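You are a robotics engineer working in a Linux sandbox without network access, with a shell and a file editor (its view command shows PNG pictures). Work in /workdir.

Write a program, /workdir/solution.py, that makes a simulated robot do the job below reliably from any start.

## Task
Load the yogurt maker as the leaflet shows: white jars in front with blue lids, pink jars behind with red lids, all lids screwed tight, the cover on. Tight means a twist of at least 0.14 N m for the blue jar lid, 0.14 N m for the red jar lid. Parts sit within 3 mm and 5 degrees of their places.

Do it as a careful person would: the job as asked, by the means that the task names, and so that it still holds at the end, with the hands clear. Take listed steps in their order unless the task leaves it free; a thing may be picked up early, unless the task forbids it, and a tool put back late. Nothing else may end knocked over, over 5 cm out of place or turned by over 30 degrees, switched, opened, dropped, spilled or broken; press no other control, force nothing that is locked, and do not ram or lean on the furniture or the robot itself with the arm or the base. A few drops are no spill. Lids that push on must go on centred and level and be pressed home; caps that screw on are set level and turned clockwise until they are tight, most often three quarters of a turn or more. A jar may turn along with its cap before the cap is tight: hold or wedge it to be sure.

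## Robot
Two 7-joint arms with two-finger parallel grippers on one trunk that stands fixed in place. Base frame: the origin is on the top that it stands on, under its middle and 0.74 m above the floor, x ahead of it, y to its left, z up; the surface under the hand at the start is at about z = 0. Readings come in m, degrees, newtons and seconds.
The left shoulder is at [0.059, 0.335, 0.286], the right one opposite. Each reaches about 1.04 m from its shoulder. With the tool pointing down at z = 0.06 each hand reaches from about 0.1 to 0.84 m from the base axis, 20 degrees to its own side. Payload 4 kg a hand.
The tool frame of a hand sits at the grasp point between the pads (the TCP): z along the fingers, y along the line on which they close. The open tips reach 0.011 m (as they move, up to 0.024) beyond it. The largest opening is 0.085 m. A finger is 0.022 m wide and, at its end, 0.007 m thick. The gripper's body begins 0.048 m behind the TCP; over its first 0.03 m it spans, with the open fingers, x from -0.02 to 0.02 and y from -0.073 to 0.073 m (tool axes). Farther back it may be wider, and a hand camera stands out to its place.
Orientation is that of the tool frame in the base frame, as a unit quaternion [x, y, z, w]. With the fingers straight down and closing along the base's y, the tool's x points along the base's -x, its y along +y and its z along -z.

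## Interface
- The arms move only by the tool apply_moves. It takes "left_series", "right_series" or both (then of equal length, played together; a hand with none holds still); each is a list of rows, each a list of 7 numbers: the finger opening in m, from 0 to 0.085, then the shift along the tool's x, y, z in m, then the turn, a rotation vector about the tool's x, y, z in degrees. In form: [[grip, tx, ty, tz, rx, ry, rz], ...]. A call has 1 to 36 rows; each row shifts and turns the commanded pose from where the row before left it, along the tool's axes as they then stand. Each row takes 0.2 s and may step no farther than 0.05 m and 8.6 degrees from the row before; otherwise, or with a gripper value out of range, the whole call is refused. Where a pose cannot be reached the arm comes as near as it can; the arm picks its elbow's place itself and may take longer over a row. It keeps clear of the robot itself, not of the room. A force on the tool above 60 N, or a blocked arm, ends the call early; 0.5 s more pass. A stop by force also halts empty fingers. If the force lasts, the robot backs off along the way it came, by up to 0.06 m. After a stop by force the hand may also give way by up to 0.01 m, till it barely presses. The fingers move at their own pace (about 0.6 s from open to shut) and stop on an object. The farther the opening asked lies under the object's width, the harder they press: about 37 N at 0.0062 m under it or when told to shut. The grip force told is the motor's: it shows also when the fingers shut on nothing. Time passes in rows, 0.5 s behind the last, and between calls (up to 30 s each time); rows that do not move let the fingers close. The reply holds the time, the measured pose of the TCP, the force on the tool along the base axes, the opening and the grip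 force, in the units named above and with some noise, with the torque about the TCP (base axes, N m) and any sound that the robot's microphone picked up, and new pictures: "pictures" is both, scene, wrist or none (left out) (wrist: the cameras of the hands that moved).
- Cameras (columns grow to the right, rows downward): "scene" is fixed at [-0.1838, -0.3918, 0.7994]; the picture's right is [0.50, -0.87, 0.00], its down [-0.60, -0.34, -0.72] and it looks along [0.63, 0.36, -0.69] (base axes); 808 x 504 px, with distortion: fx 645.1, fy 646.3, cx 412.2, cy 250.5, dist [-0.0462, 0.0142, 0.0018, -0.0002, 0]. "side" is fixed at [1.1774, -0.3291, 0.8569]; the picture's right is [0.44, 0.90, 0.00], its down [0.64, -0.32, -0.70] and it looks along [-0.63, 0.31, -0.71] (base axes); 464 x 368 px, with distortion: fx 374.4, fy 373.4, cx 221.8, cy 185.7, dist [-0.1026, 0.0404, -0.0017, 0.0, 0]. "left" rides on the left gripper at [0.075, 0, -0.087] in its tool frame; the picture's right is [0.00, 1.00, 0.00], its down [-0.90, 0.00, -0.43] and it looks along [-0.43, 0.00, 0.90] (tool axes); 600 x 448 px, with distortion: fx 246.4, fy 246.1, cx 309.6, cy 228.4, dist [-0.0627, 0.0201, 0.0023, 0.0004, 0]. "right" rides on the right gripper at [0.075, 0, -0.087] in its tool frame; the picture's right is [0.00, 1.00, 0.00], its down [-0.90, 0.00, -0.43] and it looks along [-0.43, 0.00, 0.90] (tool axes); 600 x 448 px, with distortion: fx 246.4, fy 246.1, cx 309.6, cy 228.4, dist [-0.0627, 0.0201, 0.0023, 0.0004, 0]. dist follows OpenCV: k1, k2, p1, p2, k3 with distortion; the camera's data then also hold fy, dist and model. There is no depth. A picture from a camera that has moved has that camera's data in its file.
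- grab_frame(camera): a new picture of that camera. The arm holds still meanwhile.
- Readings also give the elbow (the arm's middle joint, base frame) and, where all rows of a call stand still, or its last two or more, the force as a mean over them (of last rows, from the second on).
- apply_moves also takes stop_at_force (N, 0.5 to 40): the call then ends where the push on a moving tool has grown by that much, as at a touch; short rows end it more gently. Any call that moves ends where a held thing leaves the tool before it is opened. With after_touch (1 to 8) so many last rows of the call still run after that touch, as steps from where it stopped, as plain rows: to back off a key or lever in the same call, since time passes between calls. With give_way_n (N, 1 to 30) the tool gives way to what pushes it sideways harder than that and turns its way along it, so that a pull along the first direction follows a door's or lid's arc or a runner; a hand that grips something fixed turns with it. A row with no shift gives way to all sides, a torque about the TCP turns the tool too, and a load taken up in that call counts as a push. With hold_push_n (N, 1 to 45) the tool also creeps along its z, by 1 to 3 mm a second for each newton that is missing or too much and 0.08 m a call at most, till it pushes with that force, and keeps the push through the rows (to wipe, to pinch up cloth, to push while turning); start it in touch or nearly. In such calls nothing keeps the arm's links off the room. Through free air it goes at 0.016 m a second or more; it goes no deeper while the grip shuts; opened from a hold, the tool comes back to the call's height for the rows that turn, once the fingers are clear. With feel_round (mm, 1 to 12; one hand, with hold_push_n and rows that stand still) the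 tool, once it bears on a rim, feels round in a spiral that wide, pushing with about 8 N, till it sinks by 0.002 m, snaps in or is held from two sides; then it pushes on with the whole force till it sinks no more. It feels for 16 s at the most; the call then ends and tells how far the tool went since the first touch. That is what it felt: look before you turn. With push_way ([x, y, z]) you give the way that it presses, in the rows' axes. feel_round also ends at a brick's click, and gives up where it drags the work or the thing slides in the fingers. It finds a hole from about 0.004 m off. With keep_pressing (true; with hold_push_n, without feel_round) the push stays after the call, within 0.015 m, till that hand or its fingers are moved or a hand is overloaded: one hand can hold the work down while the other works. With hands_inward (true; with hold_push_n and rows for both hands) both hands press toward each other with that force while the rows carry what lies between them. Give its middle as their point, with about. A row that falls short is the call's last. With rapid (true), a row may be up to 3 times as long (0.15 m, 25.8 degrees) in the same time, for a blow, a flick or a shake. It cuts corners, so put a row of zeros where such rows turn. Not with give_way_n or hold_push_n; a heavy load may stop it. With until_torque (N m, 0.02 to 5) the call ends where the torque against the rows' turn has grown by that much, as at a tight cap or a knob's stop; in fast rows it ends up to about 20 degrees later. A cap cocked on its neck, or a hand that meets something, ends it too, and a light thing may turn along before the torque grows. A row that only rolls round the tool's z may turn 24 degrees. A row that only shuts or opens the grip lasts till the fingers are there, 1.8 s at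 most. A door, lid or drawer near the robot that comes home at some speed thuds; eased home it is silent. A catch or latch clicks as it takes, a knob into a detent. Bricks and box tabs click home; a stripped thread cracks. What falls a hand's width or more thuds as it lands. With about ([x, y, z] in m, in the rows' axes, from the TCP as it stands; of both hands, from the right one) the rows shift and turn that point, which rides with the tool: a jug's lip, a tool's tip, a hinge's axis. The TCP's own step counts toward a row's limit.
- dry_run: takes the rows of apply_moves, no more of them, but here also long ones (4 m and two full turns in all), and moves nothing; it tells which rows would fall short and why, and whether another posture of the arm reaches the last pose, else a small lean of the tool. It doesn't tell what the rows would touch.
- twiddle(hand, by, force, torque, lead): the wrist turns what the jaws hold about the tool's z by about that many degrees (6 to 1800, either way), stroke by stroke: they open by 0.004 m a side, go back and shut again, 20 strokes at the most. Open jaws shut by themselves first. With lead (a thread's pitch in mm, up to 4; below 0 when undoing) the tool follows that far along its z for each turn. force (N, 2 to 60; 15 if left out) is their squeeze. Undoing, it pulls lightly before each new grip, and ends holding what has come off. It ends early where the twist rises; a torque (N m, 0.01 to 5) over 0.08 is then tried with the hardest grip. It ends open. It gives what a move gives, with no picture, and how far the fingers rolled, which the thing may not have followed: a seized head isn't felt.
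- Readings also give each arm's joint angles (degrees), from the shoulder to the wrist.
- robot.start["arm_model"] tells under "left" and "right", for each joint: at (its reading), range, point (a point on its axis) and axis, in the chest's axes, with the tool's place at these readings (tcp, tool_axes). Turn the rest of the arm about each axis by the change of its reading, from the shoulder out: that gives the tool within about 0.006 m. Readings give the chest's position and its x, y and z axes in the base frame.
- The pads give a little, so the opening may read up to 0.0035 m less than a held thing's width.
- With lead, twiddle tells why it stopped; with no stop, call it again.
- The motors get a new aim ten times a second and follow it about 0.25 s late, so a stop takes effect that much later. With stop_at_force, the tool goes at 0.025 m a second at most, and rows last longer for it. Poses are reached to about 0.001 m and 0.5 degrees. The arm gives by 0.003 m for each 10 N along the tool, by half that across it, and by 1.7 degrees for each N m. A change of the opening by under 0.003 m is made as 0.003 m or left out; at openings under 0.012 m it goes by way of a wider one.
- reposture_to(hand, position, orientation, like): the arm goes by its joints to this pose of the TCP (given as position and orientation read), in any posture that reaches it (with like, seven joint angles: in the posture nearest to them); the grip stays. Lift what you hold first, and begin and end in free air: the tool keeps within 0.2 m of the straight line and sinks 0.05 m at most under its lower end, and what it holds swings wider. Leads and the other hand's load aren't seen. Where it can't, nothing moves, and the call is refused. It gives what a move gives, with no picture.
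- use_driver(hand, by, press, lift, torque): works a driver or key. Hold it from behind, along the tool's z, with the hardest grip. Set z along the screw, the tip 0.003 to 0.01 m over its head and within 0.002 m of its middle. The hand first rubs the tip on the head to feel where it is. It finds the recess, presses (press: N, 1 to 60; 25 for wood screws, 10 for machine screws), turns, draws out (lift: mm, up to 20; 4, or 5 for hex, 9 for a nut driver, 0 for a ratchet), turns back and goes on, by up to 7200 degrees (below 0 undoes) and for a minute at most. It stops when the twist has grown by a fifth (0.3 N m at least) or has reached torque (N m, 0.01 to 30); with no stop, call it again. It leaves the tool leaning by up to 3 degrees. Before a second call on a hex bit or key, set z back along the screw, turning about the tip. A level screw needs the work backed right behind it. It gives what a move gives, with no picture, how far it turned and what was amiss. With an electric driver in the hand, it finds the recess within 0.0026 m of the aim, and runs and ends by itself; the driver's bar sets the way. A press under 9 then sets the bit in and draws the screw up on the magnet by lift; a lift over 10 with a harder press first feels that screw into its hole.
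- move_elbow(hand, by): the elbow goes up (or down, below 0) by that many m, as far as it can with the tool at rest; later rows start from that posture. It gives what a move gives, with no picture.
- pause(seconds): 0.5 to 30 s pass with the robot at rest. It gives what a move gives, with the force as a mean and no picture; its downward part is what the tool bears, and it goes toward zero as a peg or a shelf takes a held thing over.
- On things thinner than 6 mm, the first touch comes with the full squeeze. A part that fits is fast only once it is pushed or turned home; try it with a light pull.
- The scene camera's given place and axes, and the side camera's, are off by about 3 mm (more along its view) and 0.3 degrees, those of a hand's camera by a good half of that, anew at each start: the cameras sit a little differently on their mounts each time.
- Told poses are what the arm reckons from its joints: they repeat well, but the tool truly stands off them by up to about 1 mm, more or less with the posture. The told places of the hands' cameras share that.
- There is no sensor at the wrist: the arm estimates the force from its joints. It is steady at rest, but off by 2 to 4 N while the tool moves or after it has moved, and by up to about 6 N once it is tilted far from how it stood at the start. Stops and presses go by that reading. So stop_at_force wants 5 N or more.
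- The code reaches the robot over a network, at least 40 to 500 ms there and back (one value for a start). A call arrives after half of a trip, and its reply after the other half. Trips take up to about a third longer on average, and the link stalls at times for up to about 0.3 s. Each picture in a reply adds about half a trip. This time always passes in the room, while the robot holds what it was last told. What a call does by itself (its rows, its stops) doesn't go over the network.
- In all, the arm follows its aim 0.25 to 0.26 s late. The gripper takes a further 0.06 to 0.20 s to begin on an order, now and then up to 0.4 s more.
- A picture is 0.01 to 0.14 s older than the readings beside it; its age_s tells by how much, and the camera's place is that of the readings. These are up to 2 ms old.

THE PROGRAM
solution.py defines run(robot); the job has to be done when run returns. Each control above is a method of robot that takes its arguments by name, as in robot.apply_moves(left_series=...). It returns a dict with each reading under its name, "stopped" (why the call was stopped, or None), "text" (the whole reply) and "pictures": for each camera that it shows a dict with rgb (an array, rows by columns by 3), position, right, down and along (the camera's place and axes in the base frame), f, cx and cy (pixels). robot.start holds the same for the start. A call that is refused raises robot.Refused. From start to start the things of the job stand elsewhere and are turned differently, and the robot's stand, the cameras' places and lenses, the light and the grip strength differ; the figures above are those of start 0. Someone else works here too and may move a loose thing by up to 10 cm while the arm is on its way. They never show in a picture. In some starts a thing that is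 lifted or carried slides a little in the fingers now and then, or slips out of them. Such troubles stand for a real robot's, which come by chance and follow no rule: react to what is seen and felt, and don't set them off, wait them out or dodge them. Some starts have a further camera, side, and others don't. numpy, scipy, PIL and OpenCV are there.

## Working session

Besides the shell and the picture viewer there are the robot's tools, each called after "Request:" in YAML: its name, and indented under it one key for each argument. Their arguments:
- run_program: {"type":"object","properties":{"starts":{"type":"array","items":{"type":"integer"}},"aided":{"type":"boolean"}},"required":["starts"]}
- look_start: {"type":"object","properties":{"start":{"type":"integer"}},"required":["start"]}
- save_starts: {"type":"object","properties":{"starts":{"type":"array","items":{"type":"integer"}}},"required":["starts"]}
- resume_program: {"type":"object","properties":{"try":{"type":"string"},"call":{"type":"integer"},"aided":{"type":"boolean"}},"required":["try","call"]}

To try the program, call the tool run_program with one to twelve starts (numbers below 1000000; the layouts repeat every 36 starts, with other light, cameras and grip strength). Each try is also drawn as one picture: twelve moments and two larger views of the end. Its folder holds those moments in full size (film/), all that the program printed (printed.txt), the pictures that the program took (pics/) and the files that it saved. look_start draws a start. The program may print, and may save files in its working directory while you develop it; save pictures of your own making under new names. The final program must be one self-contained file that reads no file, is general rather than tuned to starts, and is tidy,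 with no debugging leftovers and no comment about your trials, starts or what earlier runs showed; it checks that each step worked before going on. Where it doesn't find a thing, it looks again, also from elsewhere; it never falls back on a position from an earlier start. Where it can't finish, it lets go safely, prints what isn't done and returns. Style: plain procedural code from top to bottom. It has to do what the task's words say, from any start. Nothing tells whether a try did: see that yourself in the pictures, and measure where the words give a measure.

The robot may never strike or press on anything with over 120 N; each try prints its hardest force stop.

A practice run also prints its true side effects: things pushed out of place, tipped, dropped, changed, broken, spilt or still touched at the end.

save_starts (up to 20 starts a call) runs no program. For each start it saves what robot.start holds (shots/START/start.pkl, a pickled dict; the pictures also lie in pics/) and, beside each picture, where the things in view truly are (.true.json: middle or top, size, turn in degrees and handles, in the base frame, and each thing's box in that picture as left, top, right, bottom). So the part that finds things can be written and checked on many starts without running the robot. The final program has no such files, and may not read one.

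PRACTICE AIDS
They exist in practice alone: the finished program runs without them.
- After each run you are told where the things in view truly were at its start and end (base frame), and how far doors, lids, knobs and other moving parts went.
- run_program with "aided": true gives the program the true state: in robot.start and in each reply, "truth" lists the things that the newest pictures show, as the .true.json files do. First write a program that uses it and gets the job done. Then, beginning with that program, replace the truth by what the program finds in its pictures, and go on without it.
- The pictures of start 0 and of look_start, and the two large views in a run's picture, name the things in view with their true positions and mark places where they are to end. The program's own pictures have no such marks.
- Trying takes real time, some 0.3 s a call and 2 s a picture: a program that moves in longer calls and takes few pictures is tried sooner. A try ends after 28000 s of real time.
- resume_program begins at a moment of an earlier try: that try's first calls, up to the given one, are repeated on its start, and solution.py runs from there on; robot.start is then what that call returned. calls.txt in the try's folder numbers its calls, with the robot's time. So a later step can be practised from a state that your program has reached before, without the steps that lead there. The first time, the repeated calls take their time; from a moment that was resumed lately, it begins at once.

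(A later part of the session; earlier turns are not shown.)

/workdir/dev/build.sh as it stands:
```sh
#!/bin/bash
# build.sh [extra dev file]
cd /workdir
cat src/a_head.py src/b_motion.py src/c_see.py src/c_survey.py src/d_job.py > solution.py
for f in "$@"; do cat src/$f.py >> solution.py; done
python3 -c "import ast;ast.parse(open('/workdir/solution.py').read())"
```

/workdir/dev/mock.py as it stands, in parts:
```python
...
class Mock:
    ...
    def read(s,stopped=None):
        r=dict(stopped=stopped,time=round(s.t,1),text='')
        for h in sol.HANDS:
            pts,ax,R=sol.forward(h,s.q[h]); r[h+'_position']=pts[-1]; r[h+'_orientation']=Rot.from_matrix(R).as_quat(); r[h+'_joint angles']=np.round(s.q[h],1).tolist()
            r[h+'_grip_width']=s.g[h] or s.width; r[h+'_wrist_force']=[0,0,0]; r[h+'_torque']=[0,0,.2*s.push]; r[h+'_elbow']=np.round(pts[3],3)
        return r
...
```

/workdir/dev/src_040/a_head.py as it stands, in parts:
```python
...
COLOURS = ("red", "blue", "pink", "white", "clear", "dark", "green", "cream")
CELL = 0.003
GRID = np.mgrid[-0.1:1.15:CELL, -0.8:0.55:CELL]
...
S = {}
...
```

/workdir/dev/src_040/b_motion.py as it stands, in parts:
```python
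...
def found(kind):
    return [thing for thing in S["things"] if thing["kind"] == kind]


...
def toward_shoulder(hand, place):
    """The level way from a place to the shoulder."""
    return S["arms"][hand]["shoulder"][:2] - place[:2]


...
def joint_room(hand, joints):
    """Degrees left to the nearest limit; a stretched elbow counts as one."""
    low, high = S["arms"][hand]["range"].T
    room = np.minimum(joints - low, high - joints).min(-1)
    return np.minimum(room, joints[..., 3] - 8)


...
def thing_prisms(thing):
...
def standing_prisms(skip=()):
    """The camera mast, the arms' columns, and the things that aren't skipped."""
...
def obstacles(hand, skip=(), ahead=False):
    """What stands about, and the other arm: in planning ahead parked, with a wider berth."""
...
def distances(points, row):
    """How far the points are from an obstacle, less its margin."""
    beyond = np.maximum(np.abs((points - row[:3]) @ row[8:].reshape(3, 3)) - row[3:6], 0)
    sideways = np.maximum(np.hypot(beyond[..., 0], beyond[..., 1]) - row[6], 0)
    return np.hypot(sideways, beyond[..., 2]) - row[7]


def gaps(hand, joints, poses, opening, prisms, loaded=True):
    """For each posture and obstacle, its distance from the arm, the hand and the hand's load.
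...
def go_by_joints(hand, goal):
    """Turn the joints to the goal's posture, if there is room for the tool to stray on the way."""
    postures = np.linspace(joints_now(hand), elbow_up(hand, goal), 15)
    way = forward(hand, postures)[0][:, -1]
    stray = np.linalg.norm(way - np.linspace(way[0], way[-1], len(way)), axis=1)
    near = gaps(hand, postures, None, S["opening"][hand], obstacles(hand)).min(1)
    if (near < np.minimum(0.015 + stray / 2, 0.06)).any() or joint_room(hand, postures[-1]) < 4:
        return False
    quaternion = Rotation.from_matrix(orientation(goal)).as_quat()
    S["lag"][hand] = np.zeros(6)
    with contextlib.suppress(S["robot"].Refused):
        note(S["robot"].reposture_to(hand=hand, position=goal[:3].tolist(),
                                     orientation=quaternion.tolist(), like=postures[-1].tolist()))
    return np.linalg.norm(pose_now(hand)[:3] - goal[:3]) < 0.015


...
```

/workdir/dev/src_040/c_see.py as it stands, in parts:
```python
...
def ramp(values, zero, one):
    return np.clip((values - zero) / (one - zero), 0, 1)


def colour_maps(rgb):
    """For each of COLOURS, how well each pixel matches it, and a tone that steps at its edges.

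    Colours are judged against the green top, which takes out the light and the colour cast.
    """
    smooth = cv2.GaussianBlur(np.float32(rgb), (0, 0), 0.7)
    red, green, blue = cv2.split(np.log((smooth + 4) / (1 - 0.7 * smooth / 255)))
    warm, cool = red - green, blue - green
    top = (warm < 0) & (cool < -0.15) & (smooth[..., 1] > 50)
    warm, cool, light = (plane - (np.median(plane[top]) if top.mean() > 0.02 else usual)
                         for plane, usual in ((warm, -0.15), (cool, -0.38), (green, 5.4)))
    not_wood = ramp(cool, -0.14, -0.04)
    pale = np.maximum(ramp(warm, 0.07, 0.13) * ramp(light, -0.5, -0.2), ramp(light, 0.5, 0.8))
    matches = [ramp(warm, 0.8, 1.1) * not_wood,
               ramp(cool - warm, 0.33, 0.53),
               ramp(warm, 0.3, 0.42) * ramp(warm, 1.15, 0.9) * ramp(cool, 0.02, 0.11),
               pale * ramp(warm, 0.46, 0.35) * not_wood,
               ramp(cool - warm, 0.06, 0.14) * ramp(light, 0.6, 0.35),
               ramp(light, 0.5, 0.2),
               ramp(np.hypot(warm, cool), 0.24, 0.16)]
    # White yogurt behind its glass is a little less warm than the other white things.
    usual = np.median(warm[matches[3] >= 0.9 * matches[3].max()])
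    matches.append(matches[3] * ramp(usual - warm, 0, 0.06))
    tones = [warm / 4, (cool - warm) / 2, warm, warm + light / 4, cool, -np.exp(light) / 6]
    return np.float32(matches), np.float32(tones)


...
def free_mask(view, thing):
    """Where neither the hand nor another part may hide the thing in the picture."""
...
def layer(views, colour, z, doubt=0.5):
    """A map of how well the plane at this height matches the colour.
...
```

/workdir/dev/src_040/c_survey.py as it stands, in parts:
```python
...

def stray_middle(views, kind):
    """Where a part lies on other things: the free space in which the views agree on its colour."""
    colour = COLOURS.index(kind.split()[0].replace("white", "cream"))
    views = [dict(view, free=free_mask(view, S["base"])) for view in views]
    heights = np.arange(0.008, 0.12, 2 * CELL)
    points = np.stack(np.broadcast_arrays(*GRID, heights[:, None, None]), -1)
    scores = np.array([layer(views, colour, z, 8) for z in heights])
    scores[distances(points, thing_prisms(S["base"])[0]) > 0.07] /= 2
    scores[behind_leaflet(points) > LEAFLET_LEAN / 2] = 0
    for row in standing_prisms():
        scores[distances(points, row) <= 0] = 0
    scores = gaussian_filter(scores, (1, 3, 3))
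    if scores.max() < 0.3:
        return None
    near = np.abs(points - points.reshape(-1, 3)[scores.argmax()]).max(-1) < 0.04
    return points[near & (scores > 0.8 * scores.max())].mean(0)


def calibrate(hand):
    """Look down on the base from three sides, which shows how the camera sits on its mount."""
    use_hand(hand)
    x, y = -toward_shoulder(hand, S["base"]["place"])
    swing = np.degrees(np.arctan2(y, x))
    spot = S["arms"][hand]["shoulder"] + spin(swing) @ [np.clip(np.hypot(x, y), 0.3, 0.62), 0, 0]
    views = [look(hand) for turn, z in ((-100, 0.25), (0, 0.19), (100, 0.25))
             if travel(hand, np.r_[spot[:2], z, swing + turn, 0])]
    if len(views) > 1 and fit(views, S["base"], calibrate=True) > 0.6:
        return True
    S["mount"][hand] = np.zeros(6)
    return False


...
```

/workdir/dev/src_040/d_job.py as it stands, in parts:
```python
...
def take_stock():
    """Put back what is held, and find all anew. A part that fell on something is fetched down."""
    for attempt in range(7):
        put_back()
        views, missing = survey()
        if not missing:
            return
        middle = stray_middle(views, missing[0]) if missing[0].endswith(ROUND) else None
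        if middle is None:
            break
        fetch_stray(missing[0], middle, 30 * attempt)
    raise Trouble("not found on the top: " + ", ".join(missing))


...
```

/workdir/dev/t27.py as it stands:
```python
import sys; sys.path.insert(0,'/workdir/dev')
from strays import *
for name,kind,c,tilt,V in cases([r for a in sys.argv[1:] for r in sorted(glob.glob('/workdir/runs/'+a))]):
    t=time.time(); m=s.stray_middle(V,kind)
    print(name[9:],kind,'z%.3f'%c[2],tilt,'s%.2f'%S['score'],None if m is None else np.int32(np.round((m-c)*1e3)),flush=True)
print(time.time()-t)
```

Request:
run_program:
  starts: [108,110,118,125,137,122]
  aided: true

```text
start 108: the program ran to its end; ended at 1783 s after 868 calls; force stops 0; side effects: none; picture: runs/041_start108/film.png
truly, at the start (base frame, m): yogurt maker base middle [0.475, 0.054, 0.027], turned 0.0 degrees; white yogurt jar middle [0.298, -0.07, 0.033], turned -5.0 degrees; white yogurt jar middle [0.225, 0.07, 0.033], turned -4.0 degrees; white yogurt jar middle [0.133, -0.012, 0.033], turned -12.0 degrees; pink yogurt jar middle [0.301, 0.089, 0.033], turned -2.0 degrees; pink yogurt jar middle [0.214, -0.067, 0.033], turned -14.0 degrees; pink yogurt jar middle [0.092, 0.119, 0.033], turned -3.0 degrees; clear cover middle [0.829, 0.082, 0.039], turned -5.0 degrees; blue jar lid middle [0.4, -0.106, 0.007], turned 6.0 degrees; blue jar lid middle [0.561, -0.145, 0.007], turned 115.0 degrees; blue jar lid middle [0.719, -0.085, 0.007], turned 5.0 degrees; red jar lid middle [0.475, -0.095, 0.007], turned 0.0 degrees; red jar lid middle [0.644, -0.111, 0.007], turned 4.0 degrees; red jar lid middle [0.843, -0.111, 0.007], turned 82.0 degrees; yogurt maker leaflet middle [0.595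, 0.339, 0.133], turned 1.0 degrees
truly, at the end (base frame, m): yogurt maker base middle [0.426, 0.073, 0.027], turned -9.0 degrees; white yogurt jar middle [0.298, -0.07, 0.033], turned -5.0 degrees; white yogurt jar middle [0.225, 0.07, 0.033], turned -4.0 degrees; white yogurt jar middle [0.133, -0.012, 0.033], turned -12.0 degrees; pink yogurt jar middle [0.358, 0.123, 0.051], turned 30.0 degrees; pink yogurt jar middle [0.433, 0.111, 0.051], turned -7.0 degrees; pink yogurt jar middle [0.508, 0.098, 0.051], turned -124.0 degrees; clear cover middle [0.829, 0.082, 0.039], turned -5.0 degrees; blue jar lid middle [0.4, -0.106, 0.007], turned 6.0 degrees; blue jar lid middle [0.561, -0.145, 0.007], turned 115.0 degrees; blue jar lid middle [0.719, -0.085, 0.007], turned 5.0 degrees; red jar lid middle [0.42, 0.035, 0.041], turned -30.0 degrees; red jar lid middle [0.508, 0.098, 0.084], turned -57.0 degrees; red jar lid middle [0.433, 0.111, 0.084], turned 95.0 degrees
Stopped: not found on the top: red lid. Not done: red lid, white jar, white jar, white jar, blue lid, blue lid, blue lid.

start 110: the program ran to its end; ended at 6160 s after 3065 calls; force stops 0; side effects: none; picture: runs/041_start110/film.png
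truly, at the start (base frame, m): yogurt maker base middle [0.495, -0.167, 0.027], turned -40.0 degrees; white yogurt jar middle [0.267, -0.099, 0.033], turned -72.0 degrees; white yogurt jar middle [0.251, 0.03, 0.033], turned -41.0 degrees; white yogurt jar middle [0.112, 0.023, 0.033], turned -45.0 degrees; pink yogurt jar middle [0.387, 0.031, 0.033], turned -25.0 degrees; pink yogurt jar middle [0.145, -0.127, 0.033], turned -40.0 degrees; pink yogurt jar middle [0.339, 0.173, 0.033], turned -38.0 degrees; clear cover middle [0.69, -0.383, 0.039], turned -42.0 degrees; blue jar lid middle [0.233, -0.204, 0.007], turned -49.0 degrees; blue jar lid middle [0.417, -0.312, 0.007], turned -68.0 degrees; blue jar lid middle [0.447, -0.493, 0.007], turned -59.0 degrees; red jar lid middle [0.363, -0.247, 0.007], turned -44.0 degrees; red jar lid middle [0.347, -0.364, 0.007], turned -50.0 degrees; red jar lid middle [0.595, -0.519, 0.007], turned -31.0 degrees; yogurt maker leaflet middle [0.636, 0.045, 0.133], turned -43.0 degrees
truly, at the end (base frame, m): yogurt maker base middle [0.495, -0.167, 0.027], turned -40.0 degrees; white yogurt jar middle [0.469, -0.196, 0.051], turned 112.0 degrees; white yogurt jar middle [0.528, -0.245, 0.051], turned 61.0 degrees; white yogurt jar middle [0.411, -0.147, 0.051], turned 65.0 degrees; pink yogurt jar middle [0.577, -0.186, 0.051], turned 1.0 degrees; pink yogurt jar middle [0.518, -0.138, 0.051], turned 1.0 degrees; pink yogurt jar middle [0.46, -0.089, 0.051], turned 41.0 degrees; clear cover middle [0.69, -0.383, 0.039], turned -42.0 degrees; blue jar lid middle [0.469, -0.196, 0.084], turned -67.0 degrees; blue jar lid middle [0.528, -0.245, 0.084], turned -94.0 degrees; blue jar lid middle [0.588, -0.29, 0.028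], turned -145.0 degrees; red jar lid middle [0.46, -0.089, 0.084], turned 48.0 degrees; red jar lid middle [0.518, -0.138, 0.084], turned -60.0 degrees; red jar lid middle [0.577, -0.186, 0.084], turned -85.0 degrees
Stopped: not found on the top: blue lid. Not done: blue lid.

start 118: the program ran to its end; ended at 1617 s after 756 calls; force stops 0; side effects: none; picture: runs/041_start118/film.png
truly, at the start (base frame, m): yogurt maker base middle [0.386, 0.087, 0.027], turned -1.0 degrees; white yogurt jar middle [0.191, -0.006, 0.033], turned -9.0 degrees; white yogurt jar middle [0.128, 0.11, 0.033], turned 1.0 degrees; white yogurt jar middle [0.084, -0.115, 0.033], turned 26.0 degrees; pink yogurt jar middle [0.206, 0.12, 0.033], turned 4.0 degrees; pink yogurt jar middle [0.179, -0.107, 0.033], turned 30.0 degrees; pink yogurt jar middle [0.045, 0.144, 0.033], turned 38.0 degrees; clear cover middle [0.673, 0.054, 0.039], turned -1.0 degrees; blue jar lid middle [0.266, -0.104, 0.007], turned -95.0 degrees; blue jar lid middle [0.458, -0.094, 0.007], turned -1.0 degrees; blue jar lid middle [0.635, -0.129, 0.007], turned -9.0 degrees; red jar lid middle [0.359, -0.127, 0.007], turned 17.0 degrees; red jar lid middle [0.452, -0.171, 0.007], turned -6.0 degrees; red jar lid middle [0.752, -0.119, 0.007], turned 9.0 degrees; yogurt maker leaflet middle [0.466, 0.315, 0.133], turned 4.0 degrees
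truly, at the end (base frame, m): yogurt maker base middle [0.386, 0.087, 0.027], turned -1.0 degrees; white yogurt jar middle [0.191, -0.006, 0.033], turned -9.0 degrees; white yogurt jar middle [0.128, 0.11, 0.033], turned 1.0 degrees; white yogurt jar middle [0.082, -0.115, 0.033], turned 26.0 degrees; pink yogurt jar middle [0.311, 0.126, 0.051], turned 15.0 degrees; pink yogurt jar middle [0.462, 0.123, 0.051], turned 107.0 degrees; pink yogurt jar middle [0.386, 0.126, 0.051], turned -37.0 degrees; clear cover middle [0.673, 0.054, 0.039], turned -1.0 degrees; blue jar lid middle [0.266, -0.104, 0.007], turned -95.0 degrees; blue jar lid middle [0.458, -0.094, 0.007], turned -1.0 degrees; blue jar lid middle [0.637, -0.125, 0.007], turned -8.0 degrees; red jar lid middle [0.461, 0.047, 0.025], turned 28.0 degrees; red jar lid middle [0.462, 0.123, 0.084], turned 37.0 degrees; red jar lid middle [0.386, 0.126, 0.084], turned 8.0 degrees; yogurt maker leaflet middle [0.466, 0.315, 0.133], turned 4.0 degrees
Stopped: not found on the top: red lid. Not done: red lid, white jar, white jar, white jar, blue lid, blue lid, blue lid.

start 125: the program ran to its end; ended at 1187 s after 600 calls; force stops 0; side effects: none; picture: runs/041_start125/film.png
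truly, at the start (base frame, m): yogurt maker base middle [0.435, -0.241, 0.027], turned -88.0 degrees; white yogurt jar middle [0.317, -0.058, 0.033], turned -84.0 degrees; white yogurt jar middle [0.518, 0.037, 0.033], turned -91.0 degrees; white yogurt jar middle [0.239, 0.066, 0.033], turned -107.0 degrees; pink yogurt jar middle [0.545, -0.053, 0.033], turned -92.0 degrees; pink yogurt jar middle [0.209, -0.038, 0.033], turned -63.0 degrees; pink yogurt jar middle [0.382, 0.124, 0.033], turned -93.0 degrees; clear cover middle [0.438, -0.566, 0.039], turned -83.0 degrees; blue jar lid middle [0.256, -0.147, 0.007], turned -101.0 degrees; blue jar lid middle [0.226, -0.31, 0.007], turned -118.0 degrees; blue jar lid middle [0.196, -0.478, 0.007], turned -103.0 degrees; red jar lid middle [0.247, -0.225, 0.007], turned -93.0 degrees; red jar lid middle [0.285, -0.464, 0.007], turned -69.0 degrees; red jar lid middle [0.242, -0.613, 0.007], turned -66.0 degrees; yogurt maker leaflet middle [0.674, -0.335, 0.133], turned -85.0 degrees
truly, at the end (base frame, m): yogurt maker base middle [0.435, -0.241, 0.027], turned -88.0 degrees; white yogurt jar middle [0.317, -0.058, 0.033], turned -84.0 degrees; white yogurt jar middle [0.457, -0.169, 0.124], turned -96.0 degrees; white yogurt jar middle [0.239, 0.066, 0.033], turned -107.0 degrees; pink yogurt jar middle [0.476, -0.315, 0.051], turned 145.0 degrees; pink yogurt jar middle [0.474, -0.239, 0.051], turned -66.0 degrees; pink yogurt jar middle [0.47, -0.162, 0.051], turned -82.0 degrees; clear cover middle [0.438, -0.566, 0.039], turned -83.0 degrees; blue jar lid middle [0.256, -0.147, 0.007], turned -101.0 degrees; blue jar lid middle [0.226, -0.31, 0.007], turned -118.0 degrees; blue jar lid middle [0.196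, -0.478, 0.007], turned -103.0 degrees; red jar lid middle [0.474, -0.239, 0.084], turned -27.0 degrees; red jar lid middle [0.47, -0.162, 0.084], turned -74.0 degrees; red jar lid middle [0.476, -0.315, 0.084], turned 48.0 degrees
Stopped: not found on the top: white jar. Not done: white jar, white jar, white jar, blue lid, blue lid, blue lid.

start 137: the program ran to its end; ended at 1922 s after 795 calls; force stops 0; side effects: none; picture: runs/041_start137/film.png
truly, at the start (base frame, m): yogurt maker base middle [0.345, -0.221, 0.027], turned -91.0 degrees; white yogurt jar middle [0.201, -0.01, 0.033], turned -59.0 degrees; white yogurt jar middle [0.466, 0.074, 0.033], turned -99.0 degrees; white yogurt jar middle [0.139, 0.148, 0.033], turned -98.0 degrees; pink yogurt jar middle [0.346, -0.028, 0.033], turned -96.0 degrees; pink yogurt jar middle [0.284, 0.081, 0.033], turned -58.0 degrees; pink yogurt jar middle [0.455, 0.199, 0.033], turned -120.0 degrees; clear cover middle [0.382, -0.522, 0.039], turned -99.0 degrees; blue jar lid middle [0.186, -0.099, 0.007], turned -96.0 degrees; blue jar lid middle [0.204, -0.258, 0.007], turned -97.0 degrees; blue jar lid middle [0.138, -0.43, 0.007], turned -76.0 degrees; red jar lid middle [0.203, -0.184, 0.007], turned -91.0 degrees; red jar lid middle [0.198, -0.349, 0.007], turned -99.0 degrees; red jar lid middle [0.135, -0.528, 0.007], turned -101.0 degrees; yogurt maker leaflet middle [0.614, -0.106, 0.133], turned -90.0 degrees
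truly, at the end (base frame, m): yogurt maker base middle [0.345, -0.221, 0.027], turned -91.0 degrees; white yogurt jar middle [0.201, -0.01, 0.033], turned -59.0 degrees; white yogurt jar middle [0.377, -0.137, 0.124], turned -129.0 degrees; white yogurt jar middle [0.139, 0.148, 0.033], turned -98.0 degrees; pink yogurt jar middle [0.382, -0.221, 0.051], turned -18.0 degrees; pink yogurt jar middle [0.382, -0.298, 0.051], turned -107.0 degrees; pink yogurt jar middle [0.383, -0.147, 0.051], turned -147.0 degrees; clear cover middle [0.417, -0.528, 0.039], turned -104.0 degrees; blue jar lid middle [0.186, -0.099, 0.007], turned -96.0 degrees; blue jar lid middle [0.204, -0.258, 0.007], turned -97.0 degrees; blue jar lid middle [0.138, -0.43, 0.007], turned -76.0 degrees; red jar lid middle [0.382, -0.298, 0.084], turned -59.0 degrees; red jar lid middle [0.383, -0.147, 0.084], turned -6.0 degrees; red jar lid middle [0.382, -0.221, 0.084], turned 26.0 degrees
Stopped: not found on the top: white jar. Not done: white jar, white jar, white jar, blue lid, blue lid, blue lid.

start 122: the program ran to its end; ended at 1349 s after 711 calls; force stops 0; side effects: none; picture: runs/041_start122/film.png
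truly, at the start (base frame, m): yogurt maker base middle [0.453, -0.16, 0.027], turned -41.0 degrees; white yogurt jar middle [0.226, -0.12, 0.033], turned -54.0 degrees; white yogurt jar middle [0.26, 0.03, 0.033], turned -25.0 degrees; white yogurt jar middle [0.102, 0.052, 0.033], turned -15.0 degrees; pink yogurt jar middle [0.347, 0.0, 0.033], turned -49.0 degrees; pink yogurt jar middle [0.126, -0.136, 0.033], turned -26.0 degrees; pink yogurt jar middle [0.177, 0.113, 0.033], turned -63.0 degrees; clear cover middle [0.696, -0.377, 0.039], turned -43.0 degrees; blue jar lid middle [0.245, -0.21, 0.007], turned -40.0 degrees; blue jar lid middle [0.376, -0.332, 0.007], turned -39.0 degrees; blue jar lid middle [0.347, -0.442, 0.007], turned -15.0 degrees; red jar lid middle [0.323, -0.252, 0.007], turned -41.0 degrees; red jar lid middle [0.491, -0.422, 0.007], turned -36.0 degrees; red jar lid middle [0.61, -0.533, 0.007], turned -11.0 degrees; yogurt maker leaflet middle [0.584, 0.068, 0.133], turned -53.0 degrees
truly, at the end (base frame, m): yogurt maker base middle [0.464, -0.173, 0.027], turned -40.0 degrees; white yogurt jar middle [0.226, -0.12, 0.033], turned -54.0 degrees; white yogurt jar middle [0.26, 0.03, 0.033], turned -25.0 degrees; white yogurt jar middle [0.102, 0.052, 0.033], turned -15.0 degrees; pink yogurt jar middle [0.547, -0.191, 0.051], turned 16.0 degrees; pink yogurt jar middle [0.42, -0.09, 0.066], turned 17.0 degrees; pink yogurt jar middle [0.489, -0.143, 0.051], turned -95.0 degrees; clear cover middle [0.696, -0.377, 0.039], turned -43.0 degrees; blue jar lid middle [0.245, -0.21, 0.007], turned -40.0 degrees; blue jar lid middle [0.376, -0.332, 0.007], turned -39.0 degrees; blue jar lid middle [0.347, -0.442, 0.007], turned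 -15.0 degrees; red jar lid middle [0.44, -0.202, 0.025], turned 23.0 degrees; red jar lid middle [0.489, -0.143, 0.084], turned -61.0 degrees; red jar lid middle [0.547, -0.191, 0.084], turned -28.0 degrees
Stopped: not found on the top: red lid. Not done: red lid, white jar, white jar, white jar, blue lid, blue lid, blue lid.
```

```bash
cd /workdir; for r in runs/041_*; do echo $r; grep "TRUE\|PICK.*stray\|DROP" $r/events.txt | awk '{ $1="";$2=""; print}' | sed 's/  */ /g; s/PICK \(True\|False\) [a-z]* [a-z]* stray/P \1/' | cut -c1-70 | awk '/DROP/{printf "\n"; next} {printf "%s;", $0}' | cut -c1-260 | grep .; done
```

```text
runs/041_start108
 TRUE pink jar [0.41, 0.089, 0.066] 56 err [-4. 3. 13.]; P True left 0 0 0.0574;
 TRUE pink jar [0.392, 0.101, 0.066] 44 err [ 5. -3. 13.]; P False left 0 0 0.0; TRUE pink jar [0.392, 0.084, 0.066] 50 err [ 4. 6. 13.]; P True left 30 0 0.0574;
 TRUE red lid [0.475, 0.016, 0.042] 30 err [-2. 3. 31.]; P False right 90 0 0.0847; TRUE red lid [0.463, 0.016, 0.043] 29 err [-1. 3. 30.]; P False right 45 0 0.0847; TRUE red lid [0.456, 0.026, 0.042] 38 err [-1. 2. 31.]; P False right 75 0 0.0851; TRUE red l
runs/041_start110
 TRUE pink jar [0.481, -0.104, 0.079] 0 err [-2. -3. -1.]; P True right 15 15 0.0541;
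 TRUE pink jar [0.452, -0.094, 0.066] 41 err [ 3. 2. 12.]; P True left 285 15 0.0559;
 TRUE red lid [0.552, -0.3, 0.061] 0 err [-3. -1. 15.]; P True right 15 15 0.0541;
 TRUE red lid [0.419, -0.173, 0.053] 0 err [-1. 1. 20.]; P True left 285 0 0.0544;
 TRUE white jar [0.409, -0.153, 0.067] 78 err [-10. -11. 5.]; P False right 0 0 0.0852; TRUE white jar [0.406, -0.155, 0.066] 55 err [-8. 3. 11.]; P True right 45 0 0.0541;
 TRUE white jar [0.422, -0.151, 0.066] 40 err [-12. 1. 11.]; P True right 15 -15 0.0568;
 TRUE white jar [0.421, -0.152, 0.066] 42 err [-11. 1. 11.]; P True left 0 15 0.0547;
 TRUE blue lid [0.588, -0.29, 0.028] 111 err [-4. -1. 16.]; TRUE blue lid [0.588, -0.29, 0.028] 111 err [-5. -1. 17.]; TRUE blue lid [0.588, -0.29, 0.028] 111 err [-4. -1. 16.]; TRUE blue lid [0.588, -0.29, 0.028] 111 err [-5. -1. 17.]; TRUE blue lid [0.588, -
runs/041_start118
 TRUE pink jar [0.258, 0.068, 0.087] 0 err [ 1. -1. -3.]; P True left 285 0 0.0536;
 TRUE pink jar [0.306, 0.108, 0.079] 0 err [-1. -1. 2.]; P True left 15 0 0.0533;
 TRUE red lid [0.484, 0.033, 0.057] 18 err [-3. 0. 19.]; P False right 90 45 0.0; TRUE red lid [0.462, 0.047, 0.044] 55 err [-0. -1. 28.]; P False left 300 0 0.0; TRUE red lid [0.461, 0.047, 0.025] 0 err [-1. -0. 48.]; P False left 255 0 0.0853; TRUE red lid [
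runs/041_start122
 TRUE pink jar [0.436, -0.101, 0.079] 0 err [1. 2. 1.]; P True right 15 0 0.0536;
 TRUE pink jar [0.376, -0.13, 0.066] 53 err [-2. -3. 12.]; P True left 285 0 0.0583;
 TRUE red lid [0.448, -0.227, 0.053] 0 err [ 1. 1. 19.]; P True right 15 15 0.0549;
 TRUE red lid [0.428, -0.189, 0.043] 49 err [-2. 4. 24.]; P False left 15 0 0.0853; TRUE red lid [0.428, -0.192, 0.043] 47 err [-1. 4. 24.]; P False left 225 0 0.0; TRUE red lid [0.43, -0.194, 0.042] 45 err [-1. 4. 25.]; P False left 240 0 0.0853; TRUE red lid
runs/041_start125
 TRUE pink jar [0.413, -0.145, 0.079] 0 err [ 2. -1. 0.]; P True left 270 0 0.0533;
 TRUE red lid [0.379, -0.302, 0.053] 1 err [ 6. 1. 20.]; P True right 0 -15 0.0542;
 TRUE white jar [0.457, -0.169, 0.124] 0 err None;
runs/041_start137
 TRUE pink jar [0.338, -0.191, 0.073] 90 err [1. 8. 6.]; P True left 285 0 0.0547;
 TRUE pink jar [0.376, -0.15, 0.065] 28 err [ 4. 2. 12.]; P True left 285 0 0.0564;
 TRUE red lid [0.273, -0.201, 0.058] 11 err [ 4. 2. 15.]; P True left 270 15 0.0547;
 TRUE red lid [0.286, -0.341, 0.06] 16 err [ 3. 3. 14.]; P True right 0 -15 0.056;
 TRUE white jar [0.377, -0.137, 0.124] 0 err [ -41. -265. -48.]; P False right 285 -15 0.0851; TRUE white jar [0.377, -0.137, 0.124] 0 err [ -24. -263. -46.]; P False right 300 -15 0.0851; TRUE white jar [0.377, -0.137, 0.124] 0 err [ -21. -262. -46.]; P False
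```

```bash
cd /workdir; python3 - <<'EOF'
p='src/c_see.py'; t=open(p).read()
t=t.replace("matches.append(matches[3] * ramp(usual - warm, 0, 0.06))","matches.append(matches[3] * ramp(usual - warm, 0, 0.06) * ramp(cool - warm, 0.14, 0.06))")
open(p,'w').write(t)
t=open('dev/t27.py').read().replace("'s%.2f'%S['score'],","").replace("a))]):","a))],['white jar']):")
open('dev/t27.py','w').write(t)
EOF
(timeout 560 python3 dev/t27.py '039_start10*' '039_start7[46]' '041_start1[23]*' > dev/o1.txt 2>&1 &  timeout 560 python3 dev/t27.py  '039_start8*' 041_start110 > dev/o2.txt 2>&1; wait); cat dev/o1.txt dev/o2.txt
```

```text
101:603 white jar z0.066 62 None
101:773 white jar z0.066 50 None
74:602 white jar z0.084 15 [-15   8  -5]
74:692 white jar z0.066 50 [-16  -4  12]
76:558 white jar z0.066 53 [-5 -6 20]
76:653 white jar z0.079 0 [-11  -8   0]
Traceback (most recent call last):
  File "/workdir/dev/t27.py", line 3, in <module>
    for name,kind,c,tilt,V in cases([r for a in sys.argv[1:] for r in sorted(glob.glob('/workdir/runs/'+a))],['white jar']):
                              ~~~~~^^^^^^^^^^^^^^^^^^^^^^^^^^^^^^^^^^^^^^^^^^^^^^^^^^^^^^^^^^^^^^^^^^^^^^^^^^^^^^^^^^^^^^^^
  File "/workdir/dev/strays.py", line 12, in cases
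    S.update(mount=L[n+1]['mount'],things=[dict(t) for t in L[n+1]['things']]); S['base']=s.found('base')[0]
                   ~^^^^^
IndexError: list index out of range
82:521 white jar z0.066 53 [ 10 -13  13]
82:661 white jar z0.066 50 [  4 -18  17]
82:835 white jar z0.067 80 [ 6 -4 15]
86:504 white jar z0.068 104 [-8 -2 14]
86:721 white jar z0.067 69 [-10   0  11]
89:499 white jar z0.086 13 None
110:503 white jar z0.067 78 [-9 -8  4]
110:550 white jar z0.066 55 [-7  4  9]
110:719 white jar z0.066 40 [-12   1  11]
110:812 white jar z0.066 42 [-11   1  11]
6.70144248008728
```

```bash
cd /workdir; python3 - <<'EOF'
p='src/c_survey.py'; t=open(p).read()
a=t.index('def stray_middle'); b=t.index('def calibrate')
t=t[:a]+'''def stray_middle(views, kind):
    """Where a part lies on the base or the cover: the space in which the views see its colour."""
    colour = COLOURS.index(kind.split()[0].replace("white", "cream"))
    views = [dict(view, free=free_mask(view, S["base"])) for view in views]
    heights = np.arange(0.008, 0.12, 2 * CELL)
    points = np.stack(np.broadcast_arrays(*GRID, heights[:, None, None]), -1)
    near = [distances(points, thing_prisms(thing)[0]) < 0.07
            for thing in [S["base"], *found("cover")]]
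    scores = np.array([layer(views, colour, z, 8) for z in heights]) * np.any(near, 0)
    for row in standing_prisms():
        scores[distances(points, row) <= 0] = 0
    scores = gaussian_filter(scores, (1, 3, 3))
    S["score"] = scores.max()
    if scores.max() < 0.2:
        return None
    around = np.abs(points - points.reshape(-1, 3)[scores.argmax()]).max(-1) < 0.04
    return points[around & (scores > 0.8 * scores.max())].mean(0)


'''+t[b:]
open(p,'w').write(t)
t=open('dev/t27.py').read().replace("tilt,None","tilt,'s%.2f'%S['score'],None")
open('dev/t27.py','w').write(t)
t=open('dev/strays.py').read().replace("L[n+1]","L[min(n+1,len(L)-1)]")
open('dev/strays.py','w').write(t)
EOF
(timeout 560 python3 dev/t27.py '039_start10*' '039_start7[46]' '041_start1[23]*' > dev/o1.txt 2>&1 &  timeout 560 python3 dev/t27.py  '039_start8*' 041_start110 > dev/o2.txt 2>&1; wait); cat dev/o1.txt dev/o2.txt
```

```text
101:603 white jar z0.066 62 s0.28 [ 9 -5 41]
101:773 white jar z0.066 50 s0.26 [-18  19   4]
74:602 white jar z0.084 15 s0.55 [-15   8  -5]
74:692 white jar z0.066 50 s0.65 [-16  -4  12]
76:558 white jar z0.066 53 s0.69 [-5 -6 20]
76:653 white jar z0.079 0 s0.40 [-11  -8   0]
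125:600 white jar z0.124 0 s0.16 None
137:607 white jar z0.124 0 s0.17 None
6.580514192581177
82:521 white jar z0.066 53 s0.61 [ 10 -13  13]
82:661 white jar z0.066 50 s0.57 [  4 -18  17]
82:835 white jar z0.067 80 s0.66 [ 6 -4 15]
86:504 white jar z0.068 104 s0.69 [-8 -2 14]
86:721 white jar z0.067 69 s0.74 [-10   0  11]
89:499 white jar z0.086 13 s0.26 [ 8 12  3]
110:503 white jar z0.067 78 s0.61 [-9 -8  4]
110:550 white jar z0.066 55 s0.56 [-7  4  9]
110:719 white jar z0.066 40 s0.55 [-12   1  11]
110:812 white jar z0.066 42 s0.50 [-11   1  11]
6.364902496337891
```

```bash
cd /workdir; sed -i '/S\["score"\] = scores.max()/d' src/c_survey.py; sed -i 's/for attempt in range(7):/for attempt in range(5):/' src/d_job.py; for n in 300 314 325 332; do N=$(wc -l < runs/040_start$n/calls.txt); python3 dev/showlog.py runs/040_start$n $((N-5)) $((N+2)) | cut -c1-110; done
```

```text
568 apply_ left n3 g0.03 t1215.8 p[0.5739, 0.059, 0.1907] h-5.5 pi45.0 ro-0.3 F[2.7, 0.4, -1.5] T[-0.16, -0.02
569 move_e left n1 g0 t1220.6 p[0.574, 0.059, 0.1903] h-5.5 pi45.1 ro-0.3 F[2.8, -0.7, -2.0] T[-0.1, 0.03, 0.1
570 repost left n1 g0 t1226.0 p[0.5738, 0.0586, 0.1913] h-5.4 pi45.0 ro-0.0 F[3.7, -0.7, 1.0] T[-0.13, 0.32, 0
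571 apply_ left n4 g0.03 t1227.9 p[0.5728, 0.0595, 0.3494] h-5.4 pi44.8 ro-0.0 F[3.2, -0.1, -1.8] T[-0.16, -0.
572 repost left n1 g0 t1237.4 p[0.5729, 0.0597, 0.3494] h-5.3 pi44.5 ro0.0 F[3.4, -1.9, -1.7] T[0.21, 0.11, -0
573 apply_ left n8 g0.03 t1240.3 p[0.4091, 0.2596, 0.4992] h-40.0 pi10.5 ro-0.4 F[0.1, -0.8, -0.2] T[-0.15, -0
586 apply_ left n3 g0.03 t1308.2 p[0.593, 0.0937, 0.1898] h-1.3 pi44.9 ro0.5 F[-2.3, 0.8, -2.3] T[-0.13, -0.32
587 move_e left n1 g0 t1312.7 p[0.5928, 0.0937, 0.189] h-1.2 pi44.9 ro0.4 F[-2.2, 0.7, -2.0] T[-0.15, -0.28, -
588 repost left n1 g0 t1318.8 p[0.5925, 0.0937, 0.1893] h-1.1 pi45.0 ro0.2 F[-1.4, 0.5, -0.9] T[0.18, -0.25, -
589 apply_ left n5 g0.03 t1321.7 p[0.5932, 0.0937, 0.3487] h-1.0 pi44.9 ro0.1 F[-1.4, -0.9, 0.0] T[-0.03, 0.0,
590 repost left n1 g0 t1331.4 p[0.5936, 0.0933, 0.3482] h-1.0 pi44.6 ro-0.0 F[-1.8, -2.0, -0.2] T[0.17, -0.05,
591 apply_ left n8 g0.03 t1334.2 p[0.4088, 0.2606, 0.4992] h-39.9 pi10.7 ro-0.4 F[-0.5, 0.6, -0.3] T[0.07, -0.
545 apply_ left n4 g0.0 t1089.1 p[0.534, 0.0833, 0.1379] h-1.6 pi44.8 ro-0.0 F[-4.1, 0.5, 0.7] T[0.14, -0.24, 
546 apply_ left n2 g0.0 t1095.7 p[0.5346, 0.0807, 0.1307] h-1.7 pi44.7 ro0.4 F[-3.3, 0.5, 0.3] T[0.05, -0.04, 
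547 apply_ left n2 g0.03 t1097.0 p[0.5346, 0.0807, 0.1308] h-1.7 pi44.7 ro0.4 F[-3.4, 0.4, 2.7] T[0.07, -0.08,
548 apply_ left n3 g0.03 t1098.2 p[0.5344, 0.0813, 0.1894] h-1.7 pi44.9 ro-0.1 F[-3.5, -0.4, 2.3] T[0.11, -0.1
549 move_e left n1 g0 t1103.6 p[0.5345, 0.0814, 0.1893] h-1.7 pi44.9 ro-0.1 F[-3.4, 0.0, 1.9] T[0.05, -0.24, -
550 apply_ left n10 g0.03 t1107.0 p[0.4107, 0.2587, 0.4995] h-39.9 pi10.0 ro0.0 F[-3.4, 0.1, 2.0] T[-0.03, -0.
564 apply_ left n3 g0.03 t1194.2 p[0.584, 0.0729, 0.1889] h-12.6 pi45.0 ro-0.1 F[0.6, -0.8, -1.8] T[0.06, 0.04
565 move_e left n1 g0 t1196.5 p[0.5841, 0.0727, 0.1886] h-12.5 pi45.1 ro-0.1 F[-0.8, -0.9, -0.7] T[0.18, -0.03
566 repost left n1 g0 t1199.8 p[0.5849, 0.0722, 0.1886] h-12.7 pi45.2 ro0.3 F[0.6, -2.3, -1.8] T[0.26, -0.03, 
567 repost left n1 g0 t1200.9 p[0.5849, 0.0721, 0.1884] h-12.7 pi45.2 ro0.3 F[0.6, -2.3, -1.8] T[0.27, -0.03, 
568 repost left n1 g0 t1207.7 p[0.4105, 0.2597, 0.5005] h-40.1 pi10.2 ro0.1 F[0.0, -1.8, -1.6] T[0.22, 0.06, 0
569 apply_ left n1 g0.03 t1208.6 p[0.4098, 0.2599, 0.4991] h-39.5 pi9.7 ro0.1 F[-0.9, -2.0, -0.4] T[0.24, -0.0
```

View /workdir/runs/040_start300/film.png

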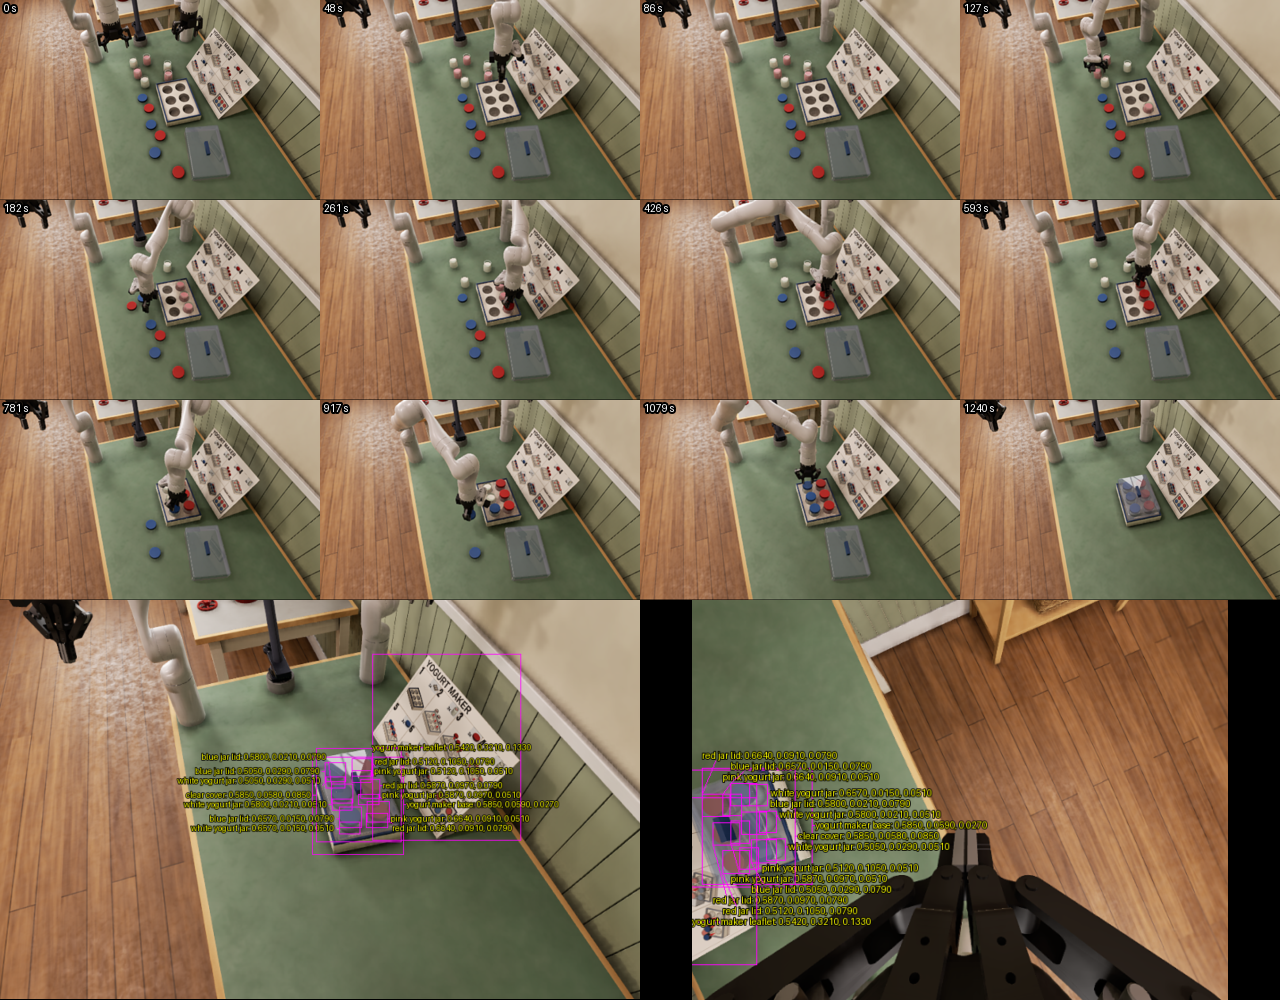

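```bash
cd /workdir; python3 - <<'EOF'
p='src/b_motion.py'; t=open(p).read()
t=t.replace('''    near = gaps(hand, postures, None, S["opening"][hand], obstacles(hand)).min(1)
    if (near < np.minimum(0.015 + stray / 2, 0.06)).any() or joint_room(hand, postures[-1]) < 4:
''','''    # The arm itself keeps clear of its own column.
    prisms = [row for row in obstacles(hand) if np.linalg.norm(toward_shoulder(hand, row)) > 0.01]
    near = gaps(hand, postures, None, S["opening"][hand], prisms).min(1)
    if (near < 0.015 + stray / 2).any() or joint_room(hand, postures[-1]) < 4:
''')
open(p,'w').write(t)
EOF
timeout 550 python3 dev/t29.py | cut -c1-330; python3 dev/mock.py > dev/o.txt 2>&1; grep -c . dev/o.txt; grep "\[\|Stop" dev/o.txt | cut -c1-260
```

```text
(10, 40, 1, [])
(1, 40, 0, [])
(29, 38, 0, [('r', [0.36, 0.22, 0.16, -42.39, 30.0], [73, 61, 0, 39, 26, 93, -117]), 'stray 0.14 gap -0.06 ob28 room 36', 'stray 0.01 gap -0.06 ob28 room 41'])
(14, 38, 1, [('l', [0.25, -0.48, 0.35, -76.73, 55.28], [57, 47, -45, 63, -114, -31, 139]), 'stray 0.29 gap -0.01 ob27 room 17', 'stray 0.29 gap -0.01 ob28 room -8'])
(30, 39, 0, [('r', [0.17, 0.13, 0.35, 102.27, 45.01], [55, 1, -1, 114, 129, -41, -101]), 'stray 0.28 gap 0.00 ob28 room 36', 'stray 0.31 gap -0.01 ob27 room 29'])
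(12, 40, 0, [])
36
12 cpu 6 sim 1057 rep 13 el 3 ey 0.337  ['LIMIT left [ 87.  35.  72. 117. -65.  17.  32.] [0.562 0.078 0.218]'] 
26 cpu 6 sim 1074 rep 15 el 3 ey 0.347  ['LIMIT left [ 83.  38.  74. 114. -68.  22.  35.] [0.582 0.1   0.223]'] 
```

```bash
cd /workdir; dev/build.sh; awk 'length>100{print FILENAME": "FNR}' solution.py; python3 -m pyflakes solution.py 2>&1 | head; grep -n "_say\|truth\|open(" solution.py | head; md5sum solution.py
```

```text
python3.13: No module named pyflakes
19002ed4912317894668f68942af44b3  solution.py
```

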